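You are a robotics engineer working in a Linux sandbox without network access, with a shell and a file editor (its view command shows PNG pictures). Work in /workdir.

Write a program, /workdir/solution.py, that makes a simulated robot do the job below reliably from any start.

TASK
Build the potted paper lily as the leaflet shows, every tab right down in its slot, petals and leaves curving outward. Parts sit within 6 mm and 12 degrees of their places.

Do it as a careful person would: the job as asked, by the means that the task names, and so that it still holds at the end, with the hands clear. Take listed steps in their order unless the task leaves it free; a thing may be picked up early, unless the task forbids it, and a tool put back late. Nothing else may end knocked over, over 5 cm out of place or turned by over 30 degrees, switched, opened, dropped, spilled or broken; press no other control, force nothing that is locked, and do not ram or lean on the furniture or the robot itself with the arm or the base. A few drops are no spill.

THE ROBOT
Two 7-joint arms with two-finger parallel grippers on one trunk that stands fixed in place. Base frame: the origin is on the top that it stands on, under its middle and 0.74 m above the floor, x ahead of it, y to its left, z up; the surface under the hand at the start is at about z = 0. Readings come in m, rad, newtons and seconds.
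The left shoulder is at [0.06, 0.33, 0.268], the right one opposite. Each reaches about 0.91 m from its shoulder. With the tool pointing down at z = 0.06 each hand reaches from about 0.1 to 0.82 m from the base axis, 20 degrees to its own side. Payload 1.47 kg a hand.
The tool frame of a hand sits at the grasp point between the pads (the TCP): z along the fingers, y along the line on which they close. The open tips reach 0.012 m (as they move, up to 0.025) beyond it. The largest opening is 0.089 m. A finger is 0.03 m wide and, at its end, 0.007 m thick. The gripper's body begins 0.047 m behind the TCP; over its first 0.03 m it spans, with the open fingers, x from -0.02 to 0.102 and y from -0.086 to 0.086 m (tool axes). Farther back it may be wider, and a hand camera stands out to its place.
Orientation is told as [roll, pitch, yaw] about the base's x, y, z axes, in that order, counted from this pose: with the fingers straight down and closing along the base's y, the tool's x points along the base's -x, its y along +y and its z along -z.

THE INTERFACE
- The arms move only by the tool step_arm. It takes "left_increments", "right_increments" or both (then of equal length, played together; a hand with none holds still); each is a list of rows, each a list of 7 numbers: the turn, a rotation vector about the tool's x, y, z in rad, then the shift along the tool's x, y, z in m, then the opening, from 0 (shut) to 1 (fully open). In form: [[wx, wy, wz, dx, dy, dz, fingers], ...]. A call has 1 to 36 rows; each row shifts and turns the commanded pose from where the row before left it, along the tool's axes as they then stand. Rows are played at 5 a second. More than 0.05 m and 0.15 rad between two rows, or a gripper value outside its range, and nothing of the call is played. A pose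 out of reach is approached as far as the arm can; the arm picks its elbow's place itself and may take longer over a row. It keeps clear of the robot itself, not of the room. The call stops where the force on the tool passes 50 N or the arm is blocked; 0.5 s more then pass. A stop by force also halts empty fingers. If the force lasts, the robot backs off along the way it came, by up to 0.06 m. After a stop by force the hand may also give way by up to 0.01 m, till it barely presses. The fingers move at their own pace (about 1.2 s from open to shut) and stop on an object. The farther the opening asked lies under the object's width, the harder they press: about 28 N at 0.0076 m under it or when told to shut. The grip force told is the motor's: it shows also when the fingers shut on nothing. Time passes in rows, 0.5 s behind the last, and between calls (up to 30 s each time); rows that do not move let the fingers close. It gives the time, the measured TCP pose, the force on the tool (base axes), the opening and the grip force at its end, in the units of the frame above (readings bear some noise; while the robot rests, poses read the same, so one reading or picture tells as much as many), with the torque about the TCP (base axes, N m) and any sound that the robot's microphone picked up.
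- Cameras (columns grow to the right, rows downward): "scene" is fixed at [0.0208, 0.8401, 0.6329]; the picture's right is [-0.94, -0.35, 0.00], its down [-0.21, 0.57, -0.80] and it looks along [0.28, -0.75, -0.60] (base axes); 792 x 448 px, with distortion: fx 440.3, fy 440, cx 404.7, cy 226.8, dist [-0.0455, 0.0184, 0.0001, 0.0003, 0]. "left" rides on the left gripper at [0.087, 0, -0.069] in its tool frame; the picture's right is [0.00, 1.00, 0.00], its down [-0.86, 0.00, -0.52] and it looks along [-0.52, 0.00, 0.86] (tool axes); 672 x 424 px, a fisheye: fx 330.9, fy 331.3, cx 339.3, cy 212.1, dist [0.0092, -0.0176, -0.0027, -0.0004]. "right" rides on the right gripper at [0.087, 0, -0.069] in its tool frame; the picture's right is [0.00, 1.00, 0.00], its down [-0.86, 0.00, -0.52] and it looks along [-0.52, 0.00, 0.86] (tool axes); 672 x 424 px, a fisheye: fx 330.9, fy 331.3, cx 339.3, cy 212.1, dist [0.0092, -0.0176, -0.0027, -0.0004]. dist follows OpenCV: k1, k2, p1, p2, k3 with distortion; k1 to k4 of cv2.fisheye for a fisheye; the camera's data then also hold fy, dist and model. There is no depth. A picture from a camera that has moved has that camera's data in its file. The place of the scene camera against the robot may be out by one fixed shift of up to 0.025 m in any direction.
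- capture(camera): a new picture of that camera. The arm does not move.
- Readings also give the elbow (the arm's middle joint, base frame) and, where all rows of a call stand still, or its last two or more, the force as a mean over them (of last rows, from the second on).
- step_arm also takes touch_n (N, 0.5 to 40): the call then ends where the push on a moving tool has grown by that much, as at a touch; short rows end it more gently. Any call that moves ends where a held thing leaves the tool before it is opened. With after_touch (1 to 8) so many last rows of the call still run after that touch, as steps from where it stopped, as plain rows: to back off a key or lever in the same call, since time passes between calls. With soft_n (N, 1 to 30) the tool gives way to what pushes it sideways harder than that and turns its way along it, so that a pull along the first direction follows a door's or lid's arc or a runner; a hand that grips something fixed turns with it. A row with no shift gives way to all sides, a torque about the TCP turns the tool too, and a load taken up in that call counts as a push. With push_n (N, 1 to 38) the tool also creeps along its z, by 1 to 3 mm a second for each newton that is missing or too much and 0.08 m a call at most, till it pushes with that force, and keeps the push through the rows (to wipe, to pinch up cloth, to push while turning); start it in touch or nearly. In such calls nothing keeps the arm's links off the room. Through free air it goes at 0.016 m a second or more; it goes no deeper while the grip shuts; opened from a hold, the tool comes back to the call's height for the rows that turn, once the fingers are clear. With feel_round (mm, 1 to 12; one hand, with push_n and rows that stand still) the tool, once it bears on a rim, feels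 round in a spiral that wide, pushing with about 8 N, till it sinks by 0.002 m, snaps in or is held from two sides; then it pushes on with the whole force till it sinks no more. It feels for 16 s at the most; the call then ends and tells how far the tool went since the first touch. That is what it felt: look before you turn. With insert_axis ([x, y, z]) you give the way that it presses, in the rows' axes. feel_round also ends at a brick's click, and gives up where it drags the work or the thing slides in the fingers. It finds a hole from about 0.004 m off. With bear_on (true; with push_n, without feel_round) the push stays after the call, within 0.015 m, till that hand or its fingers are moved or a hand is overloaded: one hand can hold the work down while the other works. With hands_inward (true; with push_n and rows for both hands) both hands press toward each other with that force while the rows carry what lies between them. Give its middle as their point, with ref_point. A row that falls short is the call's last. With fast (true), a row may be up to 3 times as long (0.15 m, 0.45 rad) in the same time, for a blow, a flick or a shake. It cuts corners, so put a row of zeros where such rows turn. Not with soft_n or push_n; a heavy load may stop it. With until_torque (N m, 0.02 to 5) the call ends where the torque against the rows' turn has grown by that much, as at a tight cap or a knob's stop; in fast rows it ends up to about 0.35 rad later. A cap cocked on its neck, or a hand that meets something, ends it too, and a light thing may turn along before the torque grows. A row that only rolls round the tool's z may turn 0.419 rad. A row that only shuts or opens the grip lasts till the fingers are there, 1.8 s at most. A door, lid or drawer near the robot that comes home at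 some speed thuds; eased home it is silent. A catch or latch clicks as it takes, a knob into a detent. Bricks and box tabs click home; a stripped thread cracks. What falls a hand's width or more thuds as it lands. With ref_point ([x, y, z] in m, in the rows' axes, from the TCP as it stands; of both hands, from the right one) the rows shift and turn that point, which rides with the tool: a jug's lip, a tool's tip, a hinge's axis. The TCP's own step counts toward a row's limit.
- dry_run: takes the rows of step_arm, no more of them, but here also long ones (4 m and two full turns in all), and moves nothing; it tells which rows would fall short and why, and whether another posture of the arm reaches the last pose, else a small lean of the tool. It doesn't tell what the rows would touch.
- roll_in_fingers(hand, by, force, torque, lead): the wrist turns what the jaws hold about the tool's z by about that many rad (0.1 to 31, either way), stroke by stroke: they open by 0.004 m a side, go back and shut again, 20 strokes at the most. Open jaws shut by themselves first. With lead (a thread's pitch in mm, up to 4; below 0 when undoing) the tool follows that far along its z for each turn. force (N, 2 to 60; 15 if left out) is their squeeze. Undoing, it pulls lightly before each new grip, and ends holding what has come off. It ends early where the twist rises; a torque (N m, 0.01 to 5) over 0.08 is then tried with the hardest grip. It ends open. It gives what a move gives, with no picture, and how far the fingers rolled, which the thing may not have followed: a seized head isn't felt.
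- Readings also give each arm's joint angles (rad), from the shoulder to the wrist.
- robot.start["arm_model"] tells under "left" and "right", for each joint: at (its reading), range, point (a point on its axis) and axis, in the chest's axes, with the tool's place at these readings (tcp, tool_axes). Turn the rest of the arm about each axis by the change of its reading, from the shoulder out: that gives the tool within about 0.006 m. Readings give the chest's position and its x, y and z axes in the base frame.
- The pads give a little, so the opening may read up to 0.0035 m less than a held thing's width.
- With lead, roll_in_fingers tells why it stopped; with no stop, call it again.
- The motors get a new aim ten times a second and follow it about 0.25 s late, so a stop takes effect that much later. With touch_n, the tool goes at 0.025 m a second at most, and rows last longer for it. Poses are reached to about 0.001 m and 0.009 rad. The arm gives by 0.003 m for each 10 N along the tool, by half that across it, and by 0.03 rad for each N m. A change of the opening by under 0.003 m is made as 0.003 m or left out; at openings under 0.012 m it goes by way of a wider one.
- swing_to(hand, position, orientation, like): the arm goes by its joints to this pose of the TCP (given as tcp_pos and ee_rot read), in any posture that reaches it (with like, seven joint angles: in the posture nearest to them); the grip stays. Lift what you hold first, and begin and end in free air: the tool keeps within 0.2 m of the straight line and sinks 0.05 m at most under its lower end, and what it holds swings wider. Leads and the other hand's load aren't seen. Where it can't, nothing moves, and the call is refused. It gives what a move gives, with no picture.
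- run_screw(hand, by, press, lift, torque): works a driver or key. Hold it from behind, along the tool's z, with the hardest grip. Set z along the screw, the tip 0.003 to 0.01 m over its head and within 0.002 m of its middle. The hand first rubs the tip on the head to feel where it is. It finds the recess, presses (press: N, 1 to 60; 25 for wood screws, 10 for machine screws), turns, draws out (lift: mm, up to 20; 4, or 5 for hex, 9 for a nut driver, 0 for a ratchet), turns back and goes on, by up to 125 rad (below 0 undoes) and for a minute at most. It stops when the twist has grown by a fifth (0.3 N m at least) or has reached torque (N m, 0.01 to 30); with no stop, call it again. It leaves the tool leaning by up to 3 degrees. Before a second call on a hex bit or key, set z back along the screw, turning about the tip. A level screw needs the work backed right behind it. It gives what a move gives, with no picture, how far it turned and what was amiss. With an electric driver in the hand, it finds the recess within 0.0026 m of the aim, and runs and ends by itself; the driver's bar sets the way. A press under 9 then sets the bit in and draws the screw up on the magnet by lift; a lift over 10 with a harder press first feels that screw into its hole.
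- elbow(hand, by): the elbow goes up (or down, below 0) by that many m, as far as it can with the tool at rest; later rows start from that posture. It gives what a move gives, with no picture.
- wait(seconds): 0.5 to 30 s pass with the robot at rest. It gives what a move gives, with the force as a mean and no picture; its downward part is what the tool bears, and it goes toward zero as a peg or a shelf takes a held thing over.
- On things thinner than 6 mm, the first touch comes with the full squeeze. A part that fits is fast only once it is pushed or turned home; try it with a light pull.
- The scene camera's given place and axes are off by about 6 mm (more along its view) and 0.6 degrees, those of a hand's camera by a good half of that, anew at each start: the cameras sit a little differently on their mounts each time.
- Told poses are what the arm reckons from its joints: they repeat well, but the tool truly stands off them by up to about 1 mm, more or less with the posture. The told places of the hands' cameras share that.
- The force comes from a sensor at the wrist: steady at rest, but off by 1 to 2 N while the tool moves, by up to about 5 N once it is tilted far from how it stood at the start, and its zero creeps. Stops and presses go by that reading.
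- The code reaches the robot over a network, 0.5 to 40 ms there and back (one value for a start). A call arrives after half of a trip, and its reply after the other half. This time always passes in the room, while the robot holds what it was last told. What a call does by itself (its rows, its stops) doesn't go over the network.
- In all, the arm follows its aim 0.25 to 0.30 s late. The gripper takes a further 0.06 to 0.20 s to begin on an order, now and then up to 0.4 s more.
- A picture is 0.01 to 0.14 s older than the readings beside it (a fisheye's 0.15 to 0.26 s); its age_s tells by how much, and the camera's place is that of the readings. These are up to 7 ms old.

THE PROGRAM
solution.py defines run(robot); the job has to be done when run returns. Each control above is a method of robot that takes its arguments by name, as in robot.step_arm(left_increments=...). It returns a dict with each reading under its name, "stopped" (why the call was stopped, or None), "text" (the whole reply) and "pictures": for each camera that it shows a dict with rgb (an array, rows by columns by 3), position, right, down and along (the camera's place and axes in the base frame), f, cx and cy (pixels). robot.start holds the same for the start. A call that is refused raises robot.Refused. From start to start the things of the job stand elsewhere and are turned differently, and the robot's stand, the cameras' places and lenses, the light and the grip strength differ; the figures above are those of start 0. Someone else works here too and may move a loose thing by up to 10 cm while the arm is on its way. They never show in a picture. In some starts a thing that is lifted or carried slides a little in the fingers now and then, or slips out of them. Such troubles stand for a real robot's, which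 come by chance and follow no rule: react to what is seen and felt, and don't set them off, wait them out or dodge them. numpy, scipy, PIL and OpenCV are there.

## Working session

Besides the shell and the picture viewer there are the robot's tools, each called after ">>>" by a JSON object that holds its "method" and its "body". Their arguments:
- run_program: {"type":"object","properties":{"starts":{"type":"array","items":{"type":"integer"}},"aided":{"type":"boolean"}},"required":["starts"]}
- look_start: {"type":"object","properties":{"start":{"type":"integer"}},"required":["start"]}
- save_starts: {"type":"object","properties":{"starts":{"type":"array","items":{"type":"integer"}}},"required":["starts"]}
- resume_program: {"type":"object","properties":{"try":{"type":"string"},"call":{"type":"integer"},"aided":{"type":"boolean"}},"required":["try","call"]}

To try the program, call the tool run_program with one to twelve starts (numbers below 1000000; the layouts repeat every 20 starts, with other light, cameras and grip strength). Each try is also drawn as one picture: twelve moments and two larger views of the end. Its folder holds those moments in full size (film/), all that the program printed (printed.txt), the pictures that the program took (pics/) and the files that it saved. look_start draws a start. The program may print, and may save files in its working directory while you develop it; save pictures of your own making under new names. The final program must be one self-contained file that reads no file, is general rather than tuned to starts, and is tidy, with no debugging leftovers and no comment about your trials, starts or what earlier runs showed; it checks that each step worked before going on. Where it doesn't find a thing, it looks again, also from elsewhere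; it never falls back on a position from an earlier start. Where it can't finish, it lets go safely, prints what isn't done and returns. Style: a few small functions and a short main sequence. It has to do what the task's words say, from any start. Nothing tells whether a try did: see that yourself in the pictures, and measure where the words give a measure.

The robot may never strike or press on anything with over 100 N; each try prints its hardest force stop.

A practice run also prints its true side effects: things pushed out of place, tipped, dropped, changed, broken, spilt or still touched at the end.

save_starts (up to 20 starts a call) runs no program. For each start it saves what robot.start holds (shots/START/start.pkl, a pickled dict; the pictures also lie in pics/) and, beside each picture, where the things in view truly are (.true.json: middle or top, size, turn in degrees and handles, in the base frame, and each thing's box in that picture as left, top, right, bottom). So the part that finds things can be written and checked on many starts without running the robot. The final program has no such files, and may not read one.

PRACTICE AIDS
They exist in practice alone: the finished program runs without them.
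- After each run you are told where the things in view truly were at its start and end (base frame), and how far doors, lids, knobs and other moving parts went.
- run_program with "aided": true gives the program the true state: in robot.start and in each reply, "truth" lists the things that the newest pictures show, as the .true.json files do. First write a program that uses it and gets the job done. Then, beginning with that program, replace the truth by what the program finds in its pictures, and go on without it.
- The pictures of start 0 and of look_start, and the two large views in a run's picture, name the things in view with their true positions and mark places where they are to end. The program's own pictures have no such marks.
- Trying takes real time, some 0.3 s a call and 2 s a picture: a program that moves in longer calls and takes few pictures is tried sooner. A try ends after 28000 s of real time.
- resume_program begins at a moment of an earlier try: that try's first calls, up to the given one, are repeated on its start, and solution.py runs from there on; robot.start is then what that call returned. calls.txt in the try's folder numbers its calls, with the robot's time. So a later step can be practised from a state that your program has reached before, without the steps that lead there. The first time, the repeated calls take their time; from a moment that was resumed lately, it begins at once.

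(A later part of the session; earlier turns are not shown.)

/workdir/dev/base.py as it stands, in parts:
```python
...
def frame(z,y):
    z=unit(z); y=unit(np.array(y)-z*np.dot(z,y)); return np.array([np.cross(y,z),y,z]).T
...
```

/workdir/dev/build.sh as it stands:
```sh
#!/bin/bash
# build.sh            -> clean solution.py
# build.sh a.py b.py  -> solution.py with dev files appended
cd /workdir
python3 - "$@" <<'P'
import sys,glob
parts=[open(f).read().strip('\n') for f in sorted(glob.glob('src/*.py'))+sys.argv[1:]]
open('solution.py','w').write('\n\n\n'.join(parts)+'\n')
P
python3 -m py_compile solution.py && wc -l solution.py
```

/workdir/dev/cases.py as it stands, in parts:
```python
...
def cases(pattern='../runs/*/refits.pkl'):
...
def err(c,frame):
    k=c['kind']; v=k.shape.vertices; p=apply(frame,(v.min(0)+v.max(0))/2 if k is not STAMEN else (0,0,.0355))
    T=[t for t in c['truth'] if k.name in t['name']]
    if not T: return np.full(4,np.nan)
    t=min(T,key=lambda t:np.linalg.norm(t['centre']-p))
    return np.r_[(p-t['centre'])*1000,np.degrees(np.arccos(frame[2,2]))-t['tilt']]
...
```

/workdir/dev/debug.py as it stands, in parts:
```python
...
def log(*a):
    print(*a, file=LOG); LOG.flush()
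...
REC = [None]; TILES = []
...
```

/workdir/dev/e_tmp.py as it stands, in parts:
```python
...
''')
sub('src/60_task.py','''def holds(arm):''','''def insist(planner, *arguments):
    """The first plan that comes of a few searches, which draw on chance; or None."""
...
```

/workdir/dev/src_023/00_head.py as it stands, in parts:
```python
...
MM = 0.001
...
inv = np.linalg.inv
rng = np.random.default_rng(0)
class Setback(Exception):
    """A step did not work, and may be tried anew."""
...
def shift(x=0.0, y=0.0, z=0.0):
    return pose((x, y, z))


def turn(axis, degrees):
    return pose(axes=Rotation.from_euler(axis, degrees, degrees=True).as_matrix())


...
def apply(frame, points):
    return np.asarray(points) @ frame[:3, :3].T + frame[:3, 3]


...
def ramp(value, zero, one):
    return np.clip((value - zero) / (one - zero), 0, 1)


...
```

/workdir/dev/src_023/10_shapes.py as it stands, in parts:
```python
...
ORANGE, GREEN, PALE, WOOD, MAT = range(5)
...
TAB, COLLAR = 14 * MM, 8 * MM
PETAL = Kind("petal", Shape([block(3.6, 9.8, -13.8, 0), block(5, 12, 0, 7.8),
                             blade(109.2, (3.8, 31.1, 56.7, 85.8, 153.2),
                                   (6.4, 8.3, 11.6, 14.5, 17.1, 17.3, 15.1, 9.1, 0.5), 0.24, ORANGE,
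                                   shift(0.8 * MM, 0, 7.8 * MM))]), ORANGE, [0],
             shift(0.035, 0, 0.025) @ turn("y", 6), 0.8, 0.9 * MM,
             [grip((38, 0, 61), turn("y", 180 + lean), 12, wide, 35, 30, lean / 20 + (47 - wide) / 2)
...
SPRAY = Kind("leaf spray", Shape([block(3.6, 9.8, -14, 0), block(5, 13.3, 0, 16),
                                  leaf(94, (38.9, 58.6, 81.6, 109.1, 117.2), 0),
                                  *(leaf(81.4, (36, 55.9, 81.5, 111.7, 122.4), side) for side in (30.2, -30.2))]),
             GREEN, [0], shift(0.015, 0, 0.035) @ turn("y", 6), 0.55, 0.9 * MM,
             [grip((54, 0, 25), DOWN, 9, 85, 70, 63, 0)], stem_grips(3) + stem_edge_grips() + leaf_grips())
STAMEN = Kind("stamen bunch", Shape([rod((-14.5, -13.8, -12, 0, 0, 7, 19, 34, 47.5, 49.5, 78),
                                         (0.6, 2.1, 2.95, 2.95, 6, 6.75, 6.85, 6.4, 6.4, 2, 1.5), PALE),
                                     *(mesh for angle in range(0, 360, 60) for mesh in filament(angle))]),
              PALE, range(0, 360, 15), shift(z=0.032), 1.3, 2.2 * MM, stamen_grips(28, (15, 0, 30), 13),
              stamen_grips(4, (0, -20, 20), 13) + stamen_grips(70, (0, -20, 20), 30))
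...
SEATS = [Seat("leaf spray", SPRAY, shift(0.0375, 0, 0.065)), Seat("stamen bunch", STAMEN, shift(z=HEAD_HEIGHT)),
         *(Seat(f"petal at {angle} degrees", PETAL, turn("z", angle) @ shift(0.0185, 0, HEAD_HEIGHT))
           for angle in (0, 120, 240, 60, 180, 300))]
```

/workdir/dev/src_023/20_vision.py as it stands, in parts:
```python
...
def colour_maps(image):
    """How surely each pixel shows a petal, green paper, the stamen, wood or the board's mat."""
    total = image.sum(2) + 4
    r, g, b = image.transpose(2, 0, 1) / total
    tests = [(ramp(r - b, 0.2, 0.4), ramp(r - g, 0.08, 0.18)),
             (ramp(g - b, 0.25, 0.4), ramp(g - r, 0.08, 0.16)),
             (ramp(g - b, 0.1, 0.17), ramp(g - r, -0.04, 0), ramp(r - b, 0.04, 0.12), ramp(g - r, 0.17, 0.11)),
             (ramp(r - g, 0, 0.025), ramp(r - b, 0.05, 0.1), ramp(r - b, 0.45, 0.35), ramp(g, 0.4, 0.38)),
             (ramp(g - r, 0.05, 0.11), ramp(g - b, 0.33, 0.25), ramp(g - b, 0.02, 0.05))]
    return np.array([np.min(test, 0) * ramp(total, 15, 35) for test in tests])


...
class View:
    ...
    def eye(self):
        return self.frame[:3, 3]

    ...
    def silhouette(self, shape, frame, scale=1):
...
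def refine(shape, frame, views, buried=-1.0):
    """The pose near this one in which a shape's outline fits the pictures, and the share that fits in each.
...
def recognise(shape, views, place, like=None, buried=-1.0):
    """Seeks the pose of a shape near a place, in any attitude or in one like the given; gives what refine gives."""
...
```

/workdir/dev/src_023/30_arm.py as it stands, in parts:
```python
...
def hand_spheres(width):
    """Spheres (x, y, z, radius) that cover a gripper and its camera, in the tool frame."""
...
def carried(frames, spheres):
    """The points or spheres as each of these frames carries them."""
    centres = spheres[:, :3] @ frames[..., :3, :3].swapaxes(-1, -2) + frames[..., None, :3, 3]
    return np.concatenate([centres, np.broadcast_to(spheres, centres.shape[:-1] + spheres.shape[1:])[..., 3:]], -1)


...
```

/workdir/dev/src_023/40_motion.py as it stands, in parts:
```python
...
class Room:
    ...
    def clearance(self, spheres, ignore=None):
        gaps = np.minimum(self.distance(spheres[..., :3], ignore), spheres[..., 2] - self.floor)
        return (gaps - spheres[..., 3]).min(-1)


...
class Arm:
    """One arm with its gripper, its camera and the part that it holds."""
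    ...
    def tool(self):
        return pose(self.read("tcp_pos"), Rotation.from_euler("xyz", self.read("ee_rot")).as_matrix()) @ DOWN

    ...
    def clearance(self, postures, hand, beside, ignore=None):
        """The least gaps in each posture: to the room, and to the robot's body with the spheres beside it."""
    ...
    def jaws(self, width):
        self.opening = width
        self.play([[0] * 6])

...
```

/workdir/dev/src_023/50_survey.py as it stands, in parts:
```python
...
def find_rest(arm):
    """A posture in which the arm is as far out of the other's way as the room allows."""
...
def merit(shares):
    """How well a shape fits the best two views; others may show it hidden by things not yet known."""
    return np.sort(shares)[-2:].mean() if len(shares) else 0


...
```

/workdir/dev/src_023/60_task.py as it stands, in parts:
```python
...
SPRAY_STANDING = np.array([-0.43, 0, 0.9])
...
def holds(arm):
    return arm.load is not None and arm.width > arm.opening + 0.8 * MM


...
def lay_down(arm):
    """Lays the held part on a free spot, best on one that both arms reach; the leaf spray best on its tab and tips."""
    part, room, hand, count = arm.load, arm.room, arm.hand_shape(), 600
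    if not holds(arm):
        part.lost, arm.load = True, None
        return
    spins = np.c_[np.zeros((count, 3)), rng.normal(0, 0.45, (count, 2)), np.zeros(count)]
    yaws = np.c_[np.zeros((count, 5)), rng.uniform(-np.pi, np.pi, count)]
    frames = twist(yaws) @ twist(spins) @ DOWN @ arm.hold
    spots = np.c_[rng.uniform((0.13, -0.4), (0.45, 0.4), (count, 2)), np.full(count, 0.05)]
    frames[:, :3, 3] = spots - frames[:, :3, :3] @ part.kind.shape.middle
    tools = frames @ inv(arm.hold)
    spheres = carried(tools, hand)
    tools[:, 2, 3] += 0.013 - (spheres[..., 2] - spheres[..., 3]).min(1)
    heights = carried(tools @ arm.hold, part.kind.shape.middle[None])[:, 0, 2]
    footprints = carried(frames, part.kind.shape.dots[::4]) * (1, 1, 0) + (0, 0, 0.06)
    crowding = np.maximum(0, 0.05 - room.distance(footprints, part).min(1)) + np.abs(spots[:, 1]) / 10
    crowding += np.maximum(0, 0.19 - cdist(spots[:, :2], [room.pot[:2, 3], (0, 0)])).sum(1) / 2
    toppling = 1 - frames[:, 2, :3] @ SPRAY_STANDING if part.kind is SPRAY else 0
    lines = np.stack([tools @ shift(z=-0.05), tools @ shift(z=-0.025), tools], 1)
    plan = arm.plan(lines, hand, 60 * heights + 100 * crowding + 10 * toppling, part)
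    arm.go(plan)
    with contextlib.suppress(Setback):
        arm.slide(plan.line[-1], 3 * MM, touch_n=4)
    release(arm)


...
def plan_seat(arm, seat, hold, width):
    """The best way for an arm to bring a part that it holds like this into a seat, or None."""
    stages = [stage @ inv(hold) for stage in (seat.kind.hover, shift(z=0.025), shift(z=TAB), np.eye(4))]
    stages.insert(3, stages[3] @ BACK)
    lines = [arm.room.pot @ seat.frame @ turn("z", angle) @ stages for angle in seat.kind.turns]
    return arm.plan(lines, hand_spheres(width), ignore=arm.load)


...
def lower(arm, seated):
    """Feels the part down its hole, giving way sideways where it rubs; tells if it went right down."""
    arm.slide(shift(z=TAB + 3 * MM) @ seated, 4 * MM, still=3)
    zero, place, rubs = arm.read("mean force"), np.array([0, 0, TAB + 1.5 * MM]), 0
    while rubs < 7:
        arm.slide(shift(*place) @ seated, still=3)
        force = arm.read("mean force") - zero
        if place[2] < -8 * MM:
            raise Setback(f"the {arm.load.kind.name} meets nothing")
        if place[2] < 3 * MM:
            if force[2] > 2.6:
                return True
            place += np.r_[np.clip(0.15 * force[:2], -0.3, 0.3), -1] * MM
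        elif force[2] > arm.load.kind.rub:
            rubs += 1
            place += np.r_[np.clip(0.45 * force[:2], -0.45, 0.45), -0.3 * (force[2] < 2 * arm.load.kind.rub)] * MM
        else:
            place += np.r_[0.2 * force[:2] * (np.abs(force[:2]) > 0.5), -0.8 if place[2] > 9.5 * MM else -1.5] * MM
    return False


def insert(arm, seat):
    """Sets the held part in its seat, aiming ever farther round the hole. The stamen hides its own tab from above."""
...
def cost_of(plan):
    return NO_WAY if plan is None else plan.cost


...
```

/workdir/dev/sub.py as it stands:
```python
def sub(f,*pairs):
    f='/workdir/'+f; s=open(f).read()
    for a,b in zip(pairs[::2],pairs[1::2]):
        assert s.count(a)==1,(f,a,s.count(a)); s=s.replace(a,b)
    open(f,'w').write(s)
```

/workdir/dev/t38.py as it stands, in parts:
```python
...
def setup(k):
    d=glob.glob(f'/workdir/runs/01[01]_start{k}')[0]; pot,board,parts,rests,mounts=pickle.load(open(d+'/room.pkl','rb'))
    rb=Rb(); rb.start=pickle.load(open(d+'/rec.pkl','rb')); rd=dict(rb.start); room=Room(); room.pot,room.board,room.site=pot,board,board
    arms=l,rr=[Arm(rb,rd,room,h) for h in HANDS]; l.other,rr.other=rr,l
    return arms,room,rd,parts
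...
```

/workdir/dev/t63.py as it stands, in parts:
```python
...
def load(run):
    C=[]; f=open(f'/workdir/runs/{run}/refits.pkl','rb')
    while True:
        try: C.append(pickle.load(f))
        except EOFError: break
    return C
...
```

```bash
cd /workdir; for k in 703 11 18 7; do echo == $k; grep "SETBACK.*\(spray\|pot\|shove\)\|chosen leaf\|laid leaf\|grasped.*leaf\|refit.*leaf\|lowered\|   up " runs/023_start$k/log.txt | cut -c1-150 | head -24; done; grep -n -B32 "meets nothing" runs/023_start742/log.txt | cut -c1-150 | grep -v "^.*capture" | awk '{print}' | sed 's/q \[[^]]*\]//' | tail -32
```

```text
== 703
chosen leaf spray [ 0.411 -0.004  0.05 ] set left pick left final
   up [-0.068 -0.003  0.998]
   refit 0 close_in leaf spray [0.95 0.95] truth [ 0.6 -0.7 -0.1 -1.9] moved [-0.7  0.1 -0.9] [ 0.4 -1.8  0.1] 
   grasped left leaf spray at [54.  0. 12.] w 0.0725
!! SETBACK practice: lay the spray badly
   laid leaf spray [ 0.192 -0.161  0.053]
   up at release [ 0.357 -0.635  0.685]
chosen leaf spray [ 0.204 -0.142  0.018] set right pick left passing
   up [ 0.798  0.118 -0.591]
   refit 2 close_in leaf spray [0.96 0.95] truth [-0.1  0.2  0.9  1.4] moved [ 1.4 -1.2 -1.4] [-0.2 -2.2  0.2] 
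   grasped left leaf spray at [-1.  0.  4.] w 0.014
   refit 4 close_in leaf spray [0.97 0.96] truth [-0.4  1.3  1.1  1.1] moved [0.3 1.5 2.1] [-0.9  1.4 -0.5] 
   grasped right leaf spray at [54.  0. 12.] w 0.0725
!! SETBACK practice: lay the spray badly
   laid leaf spray [ 0.373 -0.239  0.057]
   up at release [0.884 0.028 0.466]
chosen leaf spray [ 0.378 -0.228  0.01 ] set right pick left passing
   up [ 0.276  0.005 -0.961]
   refit 6 close_in leaf spray [0.94 0.96] truth [ 0.4 -0.5  0.7 -0. ] moved [ 0.2  0.6 -1.2] [ 0.4  1.  -0.5] 
   grasped left leaf spray at [0. 0. 4.] w 0.0075
   refit 8 close_in leaf spray [0.83 0.71] [0.82 0.67] [0.8  0.65] truth [-2.6  0.5  1.8  1.1] moved [ 3.3 -3.2 -2. ] [-4.7 -6.2  0.3] 
   grasped right leaf spray at [54.  0. 12.] w 0.0725
   refit 10 take_aim leaf spray [0.96] truth [ 0.6 -1.7 -1.2 -0.3] moved [-0.2  2.9  1.4] [6.2 0.1 0.5] 
   refit 11 take_aim leaf spray [0.92] truth [-0.4 -1.7 -0.4 -0.8] moved [-0.1 -0.3 -0.1] [ 0.   0.1 -0. ] 
== 11
chosen leaf spray [ 0.41  -0.152  0.05 ] set right pick right final
   up [-0.082 -0.007  0.997]
   refit 0 close_in leaf spray [0.94 0.96] truth [-0.7 -1.7 -0.2 -1.4] moved [ 2.  -0.8 -1.2] [ 0.2 -2.1  0.5] 
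   grasped right leaf spray at [54.  0. 12.] w 0.0723
!! SETBACK practice: lay the spray badly
   laid leaf spray [ 0.326 -0.296  0.055]
   up at release [ 0.529 -0.807  0.263]
chosen leaf spray [ 0.341 -0.295  0.023] set right pick left passing
   up [ 0.669 -0.002 -0.743]
   refit 2 close_in leaf spray [0.82 0.85] [0.82 0.84] [0.83 0.85] truth [ 0.   0.4  0.7 -0.1] moved [-0.8 -1.7  0.4] [-0.3  1.   0.1] 
   grasped left leaf spray at [-1.  0.  4.] w 0.014
   refit 4 close_in leaf spray [0.87 0.82] [0.82 0.84] [0.87 0.87] truth [-1.   1.   2.1  3.4] moved [ 2.6 -0.7 -3.4] [-0.4 -3.8  1. ] 
   grasped right leaf spray at [54.  0. 12.] w 0.0723
!! SETBACK practice: lay the spray badly
   laid leaf spray [0.423 0.289 0.057]
   up at release [ 0.771 -0.312  0.554]
chosen leaf spray [0.428 0.252 0.02 ] set right pick left passing
   up [ 0.381 -0.007 -0.924]
   refit 6 close_in leaf spray [0.92 0.93] truth [-0.8 -1.1 -0.3  0.3] moved [1.  0.7 0.1] [-0.9 -0.7 -0.3] 
   grasped left leaf spray at [0. 0. 4.] w 0.0075
   refit 8 close_in leaf spray [0.56 0.62] [0.31 0.34] [0.24 0.31] truth [-1.8  0.6  2.1  2.8] moved [ 3.6  0.4 -3.5] [ 0.8 -6.   0.2] 
   grasped right leaf spray at [54.  0. 12.] w 0.0723
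   refit 10 take_aim leaf spray [0.94] truth [-1.  -1.4 -1.  -0.8] moved [-1.4 -0.   2.1] [-0.   2.1 -0.5] 
   lowered True [ 0.4 -2.3 -5.7]
== 18
chosen leaf spray [ 0.41  -0.403  0.05 ] set right pick right final
   up [-0.074 -0.003  0.997]
   refit 0 close_in leaf spray [0.89 0.95] truth [ 0.9 -1.2 -0.4 -2.2] moved [ 0.8  1.2 -1.3] [ 0.2 -2.4  0.1] 
   grasped right leaf spray at [54.  0. 12.] w 0.0725
!! SETBACK practice: lay the spray badly
   laid leaf spray [0.442 0.138 0.063]
   up at release [ 0.03  -0.896  0.443]
chosen leaf spray [0.442 0.138 0.063] set right pick right final
   up [ 0.03  -0.896  0.443]
!! SETBACK the leaf spray is not where it should be
   refit 2 close_in leaf spray [0.05 0.05] [0.24 0.14] [0.2  0.16] truth [  31.4   52.8   20.5 -103.3] moved [-0. -0. -0.] [ 0.  0. -0.] FAIL
chosen leaf spray [0.428 0.107 0.021] set right pick left passing
   up [ 0.194  0.003 -0.981]
   refit 4 close_in leaf spray [0.95 0.94] truth [-1.4 -0.4 -0.7  1.2] moved [-0.5  0.3  1.9] [-0.4  0.7 -0. ] 
   grasped left leaf spray at [0. 0. 4.] w 0.0073
   refit 6 close_in leaf spray [0.89 0.85] [0.89 0.88] truth [-0.2  1.9  3.4  5.3] moved [ 4.3 -0.8 -4.8] [ 0.  -6.4  0.4] 
   grasped right leaf spray at [54.  0. 12.] w 0.0725
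!! SETBACK practice: lay the spray badly
   laid leaf spray [ 0.235 -0.109  0.076]
   up at release [ 0.968 -0.008  0.25 ]
chosen leaf spray [ 0.242 -0.11   0.026] set right pick left passing
   up [ 0.724 -0.108 -0.681]
   refit 8 close_in leaf spray [0.81 0.78] [0.82 0.77] [0.81 0.77] truth [ 0.4  0.2  1.3 -0.8] moved [ 0.1 -0.4  1.2] [0.4 0.7 0.6] 
   grasped left leaf spray at [-1.  0.  4.] w 0.014
== 7
chosen leaf spray [ 0.41  -0.203  0.049] set right pick right final
   up [-0.076 -0.003  0.997]
   refit 0 close_in leaf spray [0.98 0.96] truth [-0.4 -1.7 -0.  -1.4] moved [ 0.6 -0.5 -0.1] [-0.  -1.7  0.3] 
   grasped right leaf spray at [54.  0. 12.] w 0.0725
!! SETBACK practice: lay the spray badly
   laid leaf spray [ 0.133 -0.121  0.049]
   up at release [0.221 0.713 0.666]
!! SETBACK practice shove
chosen leaf spray [ 0.154 -0.1    0.009] set right pick left passing
   up [ 0.218  0.009 -0.976]
   refit 2 close_in leaf spray [0.92 0.92] truth [-1.2  1.  -1.8  1.1] moved [ 0.4  1.  -0.5] [ 0.1 -0.7  0.6] 
   grasped left leaf spray at [ 0. -0.  4.] w 0.0074
!! SETBACK the leaf spray is not where it should be
   refit 4 close_in leaf spray [0.14 0.14] [0.06 0.12] [0.04 0.06] truth [-1.1  0.8  0.9 -7.6] moved [ 0.  0. -0.] [-0. -0. -0.] FAIL
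   refit 6 close_in leaf spray [0.55 0.56] [0.26 0.39] [0.22 0.38] truth [1.7 0.  0.5 0.1] moved [ 2.3 -0.7 -1.8] [ 7.7 -3.9  0.2] 
   grasped right leaf spray at [54.  0. 12.] w 0.0725
   refit 8 take_aim leaf spray [0.92] truth [-0.4 -1.8 -0.4  0. ] moved [ 1.8  6.4 -0.1] [ 9.6 -3.3 -1.8] 
   refit 9 take_aim leaf spray [0.91] truth [-0.1 -1.5 -0.1 -0.2] moved [ 0.1 -0.  -0. ] [ 0.1 -0.1 -0.1] 
   lowered False [-0.3 -1.   5.7]
   refit 10 take_aim leaf spray [0.9] truth [-0.6 -1.1 -0.8 -1. ] moved [-2.   0.2  7.3] [ 0.2  6.8 -0. ] 
   refit 11 take_aim leaf spray [0.88] [0.35] [0.55] truth [-0.1 -1.3 -0.7 -0.8] moved [-0.4 -0.1 -0.1] [ 0.1 -0.1 -0. ] 
   lowered False [-0.1 -0.6  6.4]
   refit 12 take_aim leaf spray [0.86 0.72] [0.86 0.74] [0.87 0.74] truth [-0.1 -0.7  0.5 -0.3] moved [-2.8  0.3  7.8] [0.2 6.9 0. ] 
   refit 14 take_aim leaf spray [0.88 0.86] [0.88 0.87] [0.88 0.87] truth [ 0.1 -1.7 -0.1 -0.2] moved [ 0.1 -0.2  0. ] [-0.2 -0.  -0.2] 
133-   refit 6 take_aim leaf spray [0.94] truth [-0.1 -1.1 -1.8 -1.2] moved [-2.2  0.9  3.6] [-0.   3.8 -0.4] 
134-   hole [ 0.5 -0.2]
135-135 230.2 step_ l [ 265.  -165.9  124.7]  F [0.0, 0.0, 0.0] w 0.0723 19.3   
136-136 231.8 step_ l [ 264.8 -166.2  117.1]  F [0.33, -0.03, 0.13] w 0.0723 18.6   
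137-137 233.1 step_ l [ 265.  -166.6  115.7]  F [0.27, 0.0, 0.19] w 0.0723 18.1   
138-138 234.4 step_ l [ 265.2 -166.5  114.6]  F [0.27, -0.05, 0.17] w 0.0723 19.0   
139-139 235.7 step_ l [ 264.9 -166.5  113.7]  F [0.23, -0.08, 0.16] w 0.0723 19.1   
140-140 237.0 step_ l [ 265.  -166.4  112.8]  F [0.22, -0.11, 0.24] w 0.0723 19.1   
141-141 238.4 step_ l [ 265.  -166.5  112.8]  F [0.23, -0.09, 0.23] w 0.0723 18.8   
142-142 239.7 step_ l [ 265.2 -166.7  111.7]  F [0.17, -0.04, 0.25] w 0.0723 19.1   
143-143 241.0 step_ l [ 265.1 -166.5  110.8]  F [0.21, -0.21, 0.32] w 0.0723 19.4   
144-144 242.3 step_ l [ 264.4 -166.7  110.5]  F [0.96, -1.87, 1.44] w 0.0723 19.8   
145-145 243.7 step_ l [ 264.6 -166.8  110. ]  F [0.41, -1.77, 1.42] w 0.0723 18.6   
146-146 245.0 step_ l [ 264.6 -166.9  109.9]  F [0.18, -1.21, 0.74] w 0.0723 19.5   
147-147 246.3 step_ l [ 265.3 -167.4  109.6]  F [0.04, -0.04, 0.15] w 0.0723 19.5   
148-148 247.6 step_ l [ 265.4 -167.7  108.7]  F [-0.06, 0.02, 0.21] w 0.0723 18.7   
149-149 249.0 step_ l [ 265.3 -167.6  107.9]  F [-0.02, -0.01, 0.24] w 0.0723 19.4   
150-150 250.3 step_ l [ 265.4 -167.4  105.8]  F [-0.03, -0.04, 0.23] w 0.0723 18.6   
151-151 251.6 step_ l [ 265.4 -167.4  104.6]  F [0.06, -0.04, 0.34] w 0.0723 18.6   
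152-152 252.9 step_ l [ 265.5 -167.7  102.2]  F [0.05, -0.1, 0.13] w 0.0723 18.8   
153-153 254.3 step_ l [ 265.3 -167.8  101.3]  F [0.01, -0.06, 0.15] w 0.0723 18.6   
154-154 255.6 step_ l [ 265.3 -167.8  101.3]  F [0.01, -0.01, 0.07] w 0.0723 18.8   
155-155 256.9 step_ l [ 265.2 -167.7  100.2]  F [0.09, -0.19, 0.22] w 0.0723 19.1   
156-156 258.2 step_ l [ 265.2 -167.8   99.2]  F [0.27, -0.14, 0.19] w 0.0723 18.6   
157-157 259.6 step_ l [ 265.3 -167.6   98.1]  F [0.26, -0.25, 0.14] w 0.0723 18.8   
158-158 260.9 step_ l [ 265.4 -167.6   97. ]  F [0.18, -0.2, 0.51] w 0.0723 18.6   
159-159 262.2 step_ l [ 265.5 -167.8   96.5]  F [0.11, -0.4, 1.05] w 0.0723 19.2   
160-160 263.5 step_ l [ 265.3 -168.3   95.5]  F [0.18, -1.01, 1.58] w 0.0723 19.0   
161-161 264.8 step_ l [ 265.  -168.3   95.4]  F [1.23, -2.35, 1.92] w 0.0723 18.6   
162-162 266.2 step_ l [ 265.1 -168.8   94. ]  F [0.49, -1.93, 2.57] w 0.0723 18.9   
163-163 267.5 step_ l [ 265.2 -169.1   93.2]  F [0.26, -1.55, 3.55] w 0.0723 18.5   
164:!! SETBACK the leaf spray meets nothing
```

```bash
cd /workdir; grep "SETBACK\|chosen leaf\|refit.*leaf\|   up \|surveyed" runs/023_start7/log.txt | cut -c1-190 | sed -n '16,44p'; python3 -c "
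import cv2; im=cv2.imread('runs/023_start7/tiles.png'); print(im.shape); cv2.imwrite('/tmp/t.png',im[:600])"; grep -h -A1 "refit.*take_aim leaf" runs/02[0-2]*/log.txt >/dev/null; for f in runs/02[0-2]*/log.txt; do grep -m1 "lowered True" $f; done | awk '{print $NF}' | tr -d ']' | sort -n | tr '\n' ' '
```

```text
   refit 9 take_aim leaf spray [0.91] truth [-0.1 -1.5 -0.1 -0.2] moved [ 0.1 -0.  -0. ] [ 0.1 -0.1 -0.1] 
   refit 10 take_aim leaf spray [0.9] truth [-0.6 -1.1 -0.8 -1. ] moved [-2.   0.2  7.3] [ 0.2  6.8 -0. ] 
   refit 11 take_aim leaf spray [0.88] [0.35] [0.55] truth [-0.1 -1.3 -0.7 -0.8] moved [-0.4 -0.1 -0.1] [ 0.1 -0.1 -0. ] 
   refit 12 take_aim leaf spray [0.86 0.72] [0.86 0.74] [0.87 0.74] truth [-0.1 -0.7  0.5 -0.3] moved [-2.8  0.3  7.8] [0.2 6.9 0. ] 
   refit 14 take_aim leaf spray [0.88 0.86] [0.88 0.87] [0.88 0.87] truth [ 0.1 -1.7 -0.1 -0.2] moved [ 0.1 -0.2  0. ] [-0.2 -0.  -0.2] 
!! SETBACK the hole for the leaf spray is not where it should be
!! SETBACK the right arm stopped (right hand): the held thing left the tool; the commanded pose is now the measured one
   up at release [0.015 0.094 0.996]
!! SETBACK pot moved [0.017 5.   ] [-0.1 -0.1] -84.96724940825237 -87.0
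surveyed 8 pe[ 290 -186   65] pe[ 176 -378   15] pe[290 204  65] pe[ 291 -256   66] pe[290 275  65] pe[116 158  13] st[501  69  16] le[494 -80  31]
chosen leaf spray [ 0.494 -0.08   0.031] set right pick left passing
   up [ 0.232 -0.943  0.239]
!! SETBACK the leaf spray is not where it should be
   refit 16 close_in leaf spray [0.32 0.46] [0.37 0.34] [0.22 0.38] truth [-0.  -0.5  1.3  1.2] moved [ 0. -0. -0.] [-0.  0. -0.] FAIL
surveyed 8 pe[ 290 -186   65] pe[ 176 -378   15] pe[290 204  65] pe[ 291 -256   66] pe[290 275  65] pe[116 158  13] st[500  69  16] le[494 -81  31]
chosen leaf spray [ 0.494 -0.081  0.031] set right pick left passing
   up [ 0.228 -0.943  0.241]
!! SETBACK the leaf spray is not where it should be
   refit 18 close_in leaf spray [0.28 0.34] [0.34 0.44] [0.31 0.44] truth [ 0.2 -0.7  0.8  1. ] moved [0. 0. 0.] [-0.  0.  0.] FAIL
surveyed 8 pe[ 290 -186   65] pe[ 176 -378   15] pe[290 204  65] pe[ 291 -256   66] pe[290 275  65] pe[116 158  13] st[499  70  17] le[494 -80  31]
chosen leaf spray [ 0.494 -0.08   0.031] set right pick left passing
   up [ 0.23  -0.943  0.24 ]
!! SETBACK the leaf spray is not where it should be
   refit 20 close_in leaf spray [0.21 0.38] [0.28 0.46] [0.25 0.37] truth [-0.1 -0.4  1.1  1.1] moved [-0.  0. -0.] [ 0.  0. -0.] FAIL
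surveyed 8 pe[ 290 -186   65] pe[ 176 -378   15] pe[290 204  65] pe[ 291 -256   66] pe[290 275  65] pe[116 158  13] st[499  70  17] le[495 -80  30]
chosen leaf spray [ 0.495 -0.08   0.03 ] set right pick left others
   up [ 0.228 -0.942  0.248]
!! SETBACK the leaf spray is not where it should be
   refit 22 close_in leaf spray [0.22 0.27] [0.26 0.25] [0.29 0.16] truth [ 0.5 -0.6 -0.4  0.6] moved [0. 0. 0.] [ 0.  0. -0.] FAIL
(1000, 1800, 3)
-6.5 -6.4 -6.1 -5.9 -5.8 -5.7 -5.5 -5.5 -5.3 -4.9 -4.9 -4.9 -4.8 -4.7 -4.5 -4.4 -4.1 -3.9 -3.7 -3.6 -3.5 -3.4 -2.9         
```

View /tmp/t.png

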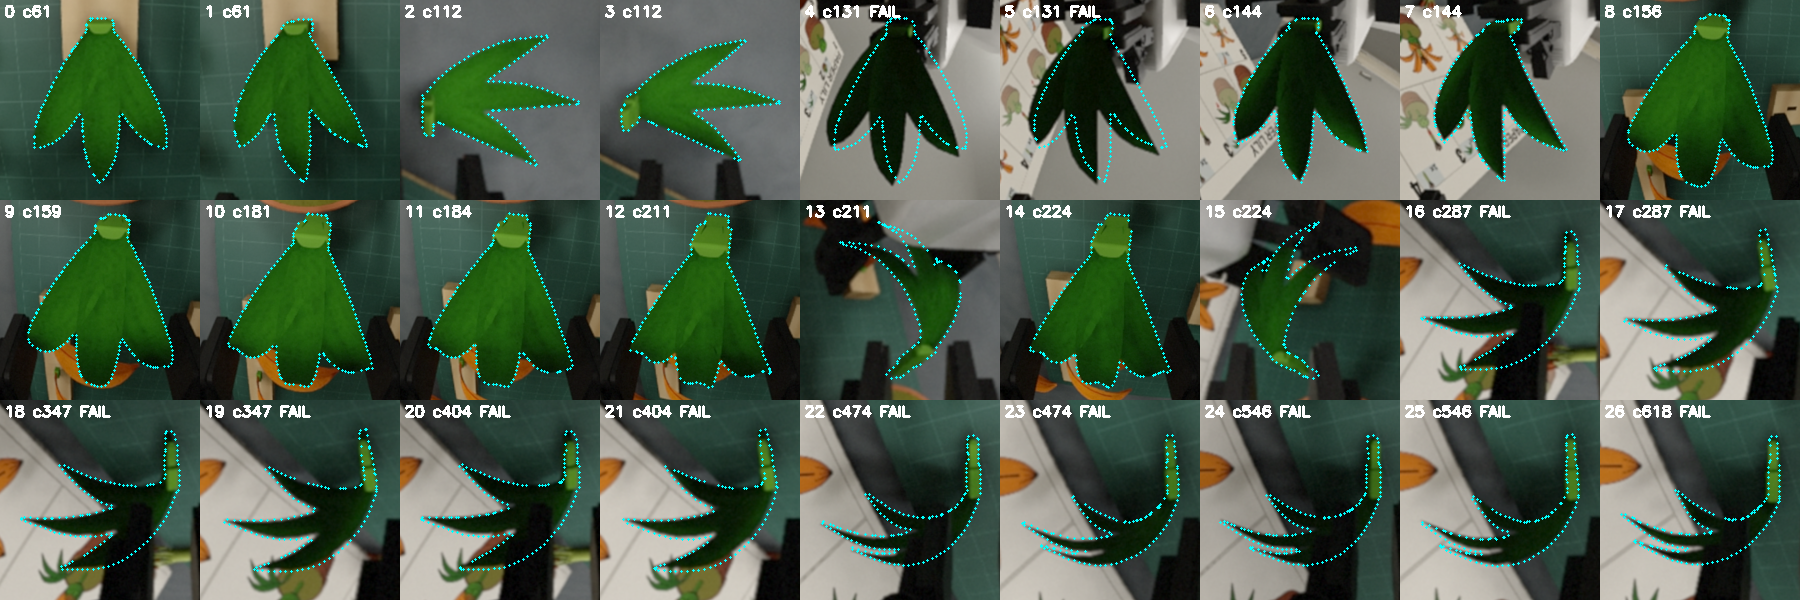

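```bash
cd /workdir/dev; cat > t75.py <<'E'
from cases import *
for c in cases('../runs/023_start7/refits.pkl'):
    if c['n'] not in (131,144,287,474): continue
    v=c['views'][0]; f=c['prior']
    if c['n'] in (131,144): f=recognise(SPRAY.shape,c['views'],apply(f,SPRAY.shape.middle),f)[0] if c['n']==144 else f
    m=cv2.erode(v.silhouette(SPRAY.shape,f)[0],np.ones((7,7)))>0; P=v.image[m]; o=np.argsort(P.sum(1)); 
    print(c['id'],[np.round(x.mean(0),1).tolist() for x in np.array_split(P[o],6)],'std dark',P[o][:len(o)//3].std(0).round(1),'green share',(v.maps[GREEN][m]>.6).mean().round(2))
    d=v.image[(v.image.sum(2)<25)&~(cv2.dilate(m.astype(np.uint8),np.ones((25,25)))>0)]; print('   other dark',len(d),d.mean(0).round(1),d.std(0).round(1), (d[:,1]-(d[:,0]+d[:,2])/2).std().round(2))
E
python3 t75.py
```

```text
023s7#131 [[1.2999999523162842, 4.599999904632568, 0.20000000298023224], [1.7000000476837158, 6.199999809265137, 0.5], [2.0, 7.099999904632568, 0.8999999761581421], [2.4000000953674316, 8.300000190734863, 1.2000000476837158], [17.600000381469727, 22.899999618530273, 14.100000381469727], [116.0, 113.69999694824219, 104.80000305175781]] std dark [0.5 1.2 0.3] green share 0.01
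   other dark 24662 [3.4 3.1 2.4] [2.5 2.3 1.9] 0.58
023s7#144 [[1.399999976158142, 6.800000190734863, 0.6000000238418579], [2.0, 8.699999809265137, 1.0], [2.5999999046325684, 10.899999618530273, 1.100000023841858], [3.0999999046325684, 14.800000190734863, 1.100000023841858], [4.199999809265137, 21.399999618530273, 1.5], [26.799999237060547, 44.29999923706055, 19.399999618530273]] std dark [0.7 1.7 0.6] green share 0.26
   other dark 26004 [3.5 3.4 2.7] [2.6 2.5 2. ] 0.99
023s7#287 [[1.0, 1.600000023841858, 0.8999999761581421], [1.7000000476837158, 3.4000000953674316, 1.2000000476837158], [2.0999999046325684, 5.699999809265137, 1.2000000476837158], [2.5999999046325684, 9.300000190734863, 1.2999999523162842], [4.300000190734863, 16.200000762939453, 1.7000000476837158], [25.700000762939453, 53.400001525878906, 10.100000381469727]] std dark [0.6 1.6 0.8] green share 0.19
   other dark 30413 [2.5 2.5 1.8] [2.8 2.8 1.7] 1.7
023s7#474 [[2.0, 3.4000000953674316, 1.600000023841858], [2.5999999046325684, 5.699999809265137, 1.899999976158142], [3.200000047683716, 6.900000095367432, 2.4000000953674316], [3.5999999046325684, 8.899999618530273, 2.5999999046325684], [5.300000190734863, 13.399999618530273, 3.9000000953674316], [39.70000076293945, 78.5999984741211, 13.800000190734863]] std dark [0.8 2.2 1.1] green share 0.15
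   other dark 29102 [3.4 3.5 2.7] [2.4 2.5 1.8] 1.29
```

```bash
cd /workdir/dev; cat > t76.py <<'E'
from cases import *
import warnings; warnings.simplefilter('ignore')
old=colour_maps
def new(image,lo=8,hi=15,a=1.5,b_=4):
    total = image.sum(2) + 4
    r, g, b = image.transpose(2, 0, 1) / total
    lit=ramp(total,15,35)
    tests = [(ramp(r - b, 0.2, 0.4), ramp(r - g, 0.08, 0.18), ramp((r-g)*total,a+1,b_+2)),
             (ramp(g - b, 0.25, 0.4), ramp(g - r, 0.08, 0.16), ramp((g-r)*total,a,b_))]
    M=old(image); M[:2]=[np.min(t,0) for t in tests]; return M
rows=[]; t0=time.time()
for pat in sys.argv[1:]:
  for c in cases(f'../runs/{pat}/refits.pkl'):
    if time.time()-t0>540: break
    if c['who']=='inspect': continue
    k=c['kind']; V=c['views']; N=[new(v.image) for v in V]
    m=[v.silhouette(k.shape,c['prior'])[0]>0 for v in V]
    change=np.mean([np.abs(n[:2]-v.maps[:2]).sum(0)[x].mean() if x.any() else 0 for n,v,x in zip(N,V,m)])
    false=np.mean([((n[:2].max(0)>.6)&(v.maps[:2].max(0)<.3)&~(cv2.dilate((v.maps[:2].max(0)>.6).astype(np.uint8),np.ones((31,31)))>0)).mean() for n,v in zip(N,V)])
    if change<.02 and false<.002 and rng.random()>.06: continue
    out=[]
    for M in ([v.maps for v in V],N):
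        for v,x in zip(V,M): v.maps=x
        f,sh=refine(k.shape,c['prior'],V,COLLAR if c['who']=='check_seat' else -1.); e=err(c,f); out+=[merit(sh),np.linalg.norm(e[:3]),abs(e[3])]
    rows.append([change,false]+out)
    if abs(out[0]-out[3])>.08 or abs(out[1]-out[4])>1: print(c['id'],c['who'],k.name[:5],np.round([change,false],3),np.round(out,2))
R=np.array(rows); print(len(R),np.nanmean(R,0),np.nanmax(R[:,1]))
E
export OMP_NUM_THREADS=1; (timeout 570 python3 t76.py '023_*' '020_*' > /tmp/a.txt 2>&1 &  timeout 570 python3 t76.py '02[12]_*' > /tmp/b.txt 2>&1; wait); tail -45 /tmp/a.txt; tail -25 /tmp/b.txt
```

```text
023s11#124 close_in leaf  [0.448 0.006] [0.84 2.3  2.9  0.95 1.14 0.71]
023s11#186 close_in leaf  [0.393 0.001] [0.59 2.79 2.84 0.73 2.69 2.81]
023s7#131 close_in leaf  [0.598 0.029] [0.14 2.39 0.86 0.85 2.46 1.15]
023s7#144 close_in leaf  [0.518 0.006] [0.55 1.77 0.09 0.91 1.36 1.58]
023s7#211 take_aim leaf  [0.044 0.   ] [0.79 0.87 0.28 0.88 0.85 0.3 ]
023s7#287 close_in leaf  [0.334 0.002] [0.39 1.11 1.75 0.66 3.29 0.76]
023s7#347 close_in leaf  [0.372 0.002] [0.31 2.68 7.28 0.68 3.67 0.98]
023s7#404 close_in leaf  [0.363 0.002] [0.29 2.83 1.81 0.67 3.19 0.75]
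023s7#474 close_in leaf  [0.313 0.003] [0.24 1.78 4.43 0.67 1.6  0.53]
023s7#546 close_in leaf  [0.327 0.003] [0.23 1.3  3.54 0.6  1.27 0.25]
023s7#618 close_in leaf  [0.2   0.001] [0.39 1.84 0.54 0.61 1.76 0.38]
023s7#678 close_in leaf  [0.36  0.002] [0.39 1.66 2.96 0.67 2.71 0.37]
023s7#738 close_in leaf  [0.364 0.002] [0.31 2.65 6.35 0.67 4.42 1.05]
023s7#801 close_in leaf  [0.324 0.002] [0.3  2.88 6.58 0.67 2.45 0.29]
023s7#880 close_in leaf  [0.333 0.004] [0.2  1.82 1.05 0.63 1.4  0.27]
023s7#951 close_in leaf  [0.324 0.004] [0.19 1.29 4.43 0.64 1.21 0.18]
023s7#1024 close_in leaf  [0.295 0.003] [0.24 1.46 2.47 0.63 1.29 0.06]
023s703#188 close_in leaf  [0.476 0.   ] [0.77 3.22 1.12 0.9  3.04 0.42]
70 [0.119 0.002 0.75  1.546 1.383 0.839 1.586 0.861] 0.02863003986972147
68 [0.016 0.001 0.883 1.295 0.702 0.886 1.28  0.725] 0.018799486185983826
```

```bash
cd /workdir/dev; cat > /tmp/e9.py <<'E'
import sys,re; sys.path.insert(0,'/workdir/dev')
from sub import sub
sub('src/20_vision.py',
'''    tests = [(ramp(r - b, 0.2, 0.4), ramp(r - g, 0.08, 0.18)),
             (ramp(g - b, 0.25, 0.4), ramp(g - r, 0.08, 0.16)),
             (ramp(g - b, 0.1, 0.17), ramp(g - r, -0.04, 0), ramp(r - b, 0.04, 0.12), ramp(g - r, 0.17, 0.11)),
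             (ramp(r - g, 0, 0.025), ramp(r - b, 0.05, 0.1), ramp(r - b, 0.45, 0.35), ramp(g, 0.4, 0.38)),
             (ramp(g - r, 0.05, 0.11), ramp(g - b, 0.33, 0.25), ramp(g - b, 0.02, 0.05))]
    return np.array([np.min(test, 0) * ramp(total, 15, 35) for test in tests])
''','''    vivid = [(ramp(r - b, 0.2, 0.4), ramp(r - g, 0.08, 0.18), ramp((r - g) * total, 2.5, 6)),
             (ramp(g - b, 0.25, 0.4), ramp(g - r, 0.08, 0.16), ramp((g - r) * total, 1.5, 4))]
    faint = [(ramp(g - b, 0.1, 0.17), ramp(g - r, -0.04, 0), ramp(r - b, 0.04, 0.12), ramp(g - r, 0.17, 0.11)),
             (ramp(r - g, 0, 0.025), ramp(r - b, 0.05, 0.1), ramp(r - b, 0.45, 0.35), ramp(g, 0.4, 0.38)),
             (ramp(g - r, 0.05, 0.11), ramp(g - b, 0.33, 0.25), ramp(g - b, 0.02, 0.05))]
    return np.array([np.min(test, 0) for test in vivid] + [np.min(test, 0) * ramp(total, 15, 35) for test in faint])
''')
sub('src/60_task.py',
'''the leaf spray best on its tab and tips."""''','''the leaf spray best on its back."""''',
'''    toppling = 1 - frames[:, 2, :3] @ SPRAY_STANDING if part.kind is SPRAY else 0
''','''    standing = frames[:, 2, :3] @ SPRAY_STANDING if part.kind is SPRAY else 0
''','100 * crowding + 10 * toppling','100 * crowding + 8 * standing',
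'''        if place[2] < -8 * MM:
''','''        if place[2] < -12 * MM:
''')
E
python3 /tmp/e9.py
cat > t77.py <<'E'
from t38 import *
g=SPRAY.final[0]; 
for k in (15,2,0,3,18):
    arms,room,rd,parts=setup(k); room.floor=0
    for a in arms: a.rest=find_rest(a)
    for a in arms:
        print(k,room.pot[:2,3],a.hand,[[round(cost_of(plan_seat(a,SEATS[0],inv(g.frame)@shift(.06,0,.025)@turn('x',r)@turn('y',p)@shift(-.06,0,-.025),g.wide)),1) for r in (-16,-8,0,8,16)] for p in (-12,0,12)])
for r in (-16,-8,0):
  for p in (-20,-12,0,12,20):
    hold=inv(g.frame)@shift(.06,0,.025)@turn('x',r)@turn('y',p)@shift(-.06,0,-.025); T=room.pot@SEATS[0].frame@np.array([SPRAY.hover,shift(z=.025),np.eye(4)])@inv(hold)
    print(r,p,room.clearance(carried(T,hand_spheres(g.wide)))*1000,end=' | ')
  print()
E
python3 t77.py | sed 's/np.float64//g'
```

```text
15 [ 0.265 -0.075] left [[1000, 1000, (2.3), (1.9), (1.7)], [1000, 1000, (2.1), (1.6), (1.3)], [(3.8), (5.1), (1.8), (1.3), (1.3)]]
15 [ 0.265 -0.075] right [[(4.8), (4.7), (1.9), (1.2), (0.8)], [(5.1), (5.3), (1.4), (0.9), (0.6)], [(2.2), (1.6), (1.2), (0.8), (0.7)]]
2 [ 0.265 -0.075] left [[1000, 1000, (2.3), (1.9), (1.7)], [1000, 1000, (2.1), (1.6), (1.3)], [(9.7), (5.1), (1.9), (1.4), (1.3)]]
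2 [ 0.265 -0.075] right [[(4.8), (4.7), (2.2), (1.1), (0.7)], [(5.1), (5.3), (1.4), (0.9), (0.6)], [(2.2), (1.6), (1.1), (0.8), (0.6)]]
0 [0.315 0.075] left [[(9.6), (4.7), (1.8), (1.4), (1.2)], [(2.5), (3.3), (1.4), (1.1), (1.0)], [(4.6), (2.6), (1.4), (1.2), (1.2)]]
0 [0.315 0.075] right [[(3.2), (1.4), (0.4), (0.3), (0.3)], [(1.0), (0.4), (0.3), (0.3), (0.3)], [(0.7), (0.5), (0.5), (0.5), (0.5)]]
3 [0.314 0.175] left [[(1.1), (1.1), (0.6), (0.3), (0.3)], [(1.5), (0.5), (0.3), (0.3), (0.3)], [(3.9), (2.0), (0.7), (0.5), (0.5)]]
3 [0.314 0.175] right [[(2.1), (1.7), (0.5), (0.3), (0.3)], [(0.4), (0.4), (0.3), (0.3), (0.3)], [(0.7), (0.6), (0.5), (0.5), (0.6)]]
18 [ 0.315 -0.225] left [[1000, 1000, 1000, 1000, 1000], [1000, 1000, 1000, 1000, 1000], [1000, (2.4), (1.8), (1.6), 1000]]
18 [ 0.315 -0.225] right [[(4.4), (5.1), (1.8), (1.3), (1.0)], [(4.6), 1000, (1.8), (1.3), (0.9)], [(5.2), (4.3), (1.7), (1.3), (1.1)]]
-16 -20 [59.514 45.083 28.92 ] | -16 -12 [57.655 43.093 28.843] | -16 0 [56.055 41.376 30.371] | -16 12 [48.965 33.938  8.997] | -16 20 [33.464 18.207 -5.657] | 
-8 -20 [65.287 50.921 33.616] | -8 -12 [63.083 48.614 32.566] | -8 0 [60.615 46.014 32.306] | -8 12 [51.488 36.347 11.347] | -8 20 [35.925 19.888 -5.09 ] | 
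0 -20 [71.046 56.744 38.483] | 0 -12 [68.534 54.163 36.654] | 0 0 [65.291 50.801 34.466] | 0 12 [52.335 37.18  12.18 ] | 0 20 [36.751 20.674 -4.326] | 
```

```bash
cd /workdir/dev; cat > trouble.py <<'E'
# ---- dev only: lays the spray standing and drops parts on the way, to practise the recovery
_ins, _lay2, _ch2, _stand, _hop = insert, lay_down, choose, SPRAY_STANDING, Arm.hop
TROUBLE = {}
def trouble():
    if not TROUBLE:
        R = np.random.default_rng(int(abs(sum(REC[0].start['pictures']['scene']['position'])) * 1e6))
        TROUBLE.update(stand=R.random() < .5, drops={SPRAY: 1, STAMEN: 1, PETAL: 3}, R=R); TROUBLE['drops'][SPRAY] -= TROUBLE['stand']; log('TROUBLE', TROUBLE['stand'])
    return TROUBLE
def insert(arm, seat):
    if seat.kind is SPRAY and trouble()['stand']: raise Setback('practice: stand the spray')
    _ins(arm, seat)
def lay_down(arm):
    global SPRAY_STANDING
    SPRAY_STANDING = -_stand if trouble()['stand'] else _stand
    trouble()['stand'] = False
    p = arm.load; _lay2(arm); log('   up at release', p.frame[2, :3])
def choose(arms, room, seat):
    r = _ch2(arms, room, seat); log('   up', r[0].frame[2, :3]); return r
def hop(s, posture, target=None, halvings=2):
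    T = trouble()
    if s.load and holds(s) and T['drops'][s.load.kind] > 0 and T['R'].random() < (.25 if s.load.kind is PETAL else .7):
        T['drops'][s.load.kind] -= 1; _hop(s, s.posture + T['R'].uniform(.1, .9) * (posture - s.posture)); s.jaws(min(.089, s.width + .02))
        raise Setback(f'practice: dropped the {s.load.kind.name} at {s.tool[:3, 3]}')
    _hop(s, posture, target, halvings)
Arm.hop = hop
E
cd ..; dev/build.sh dev/debug.py dev/trouble.py; rm -rf dev/src_024; cp -r src dev/src_024
```

```text
1760 solution.py
```

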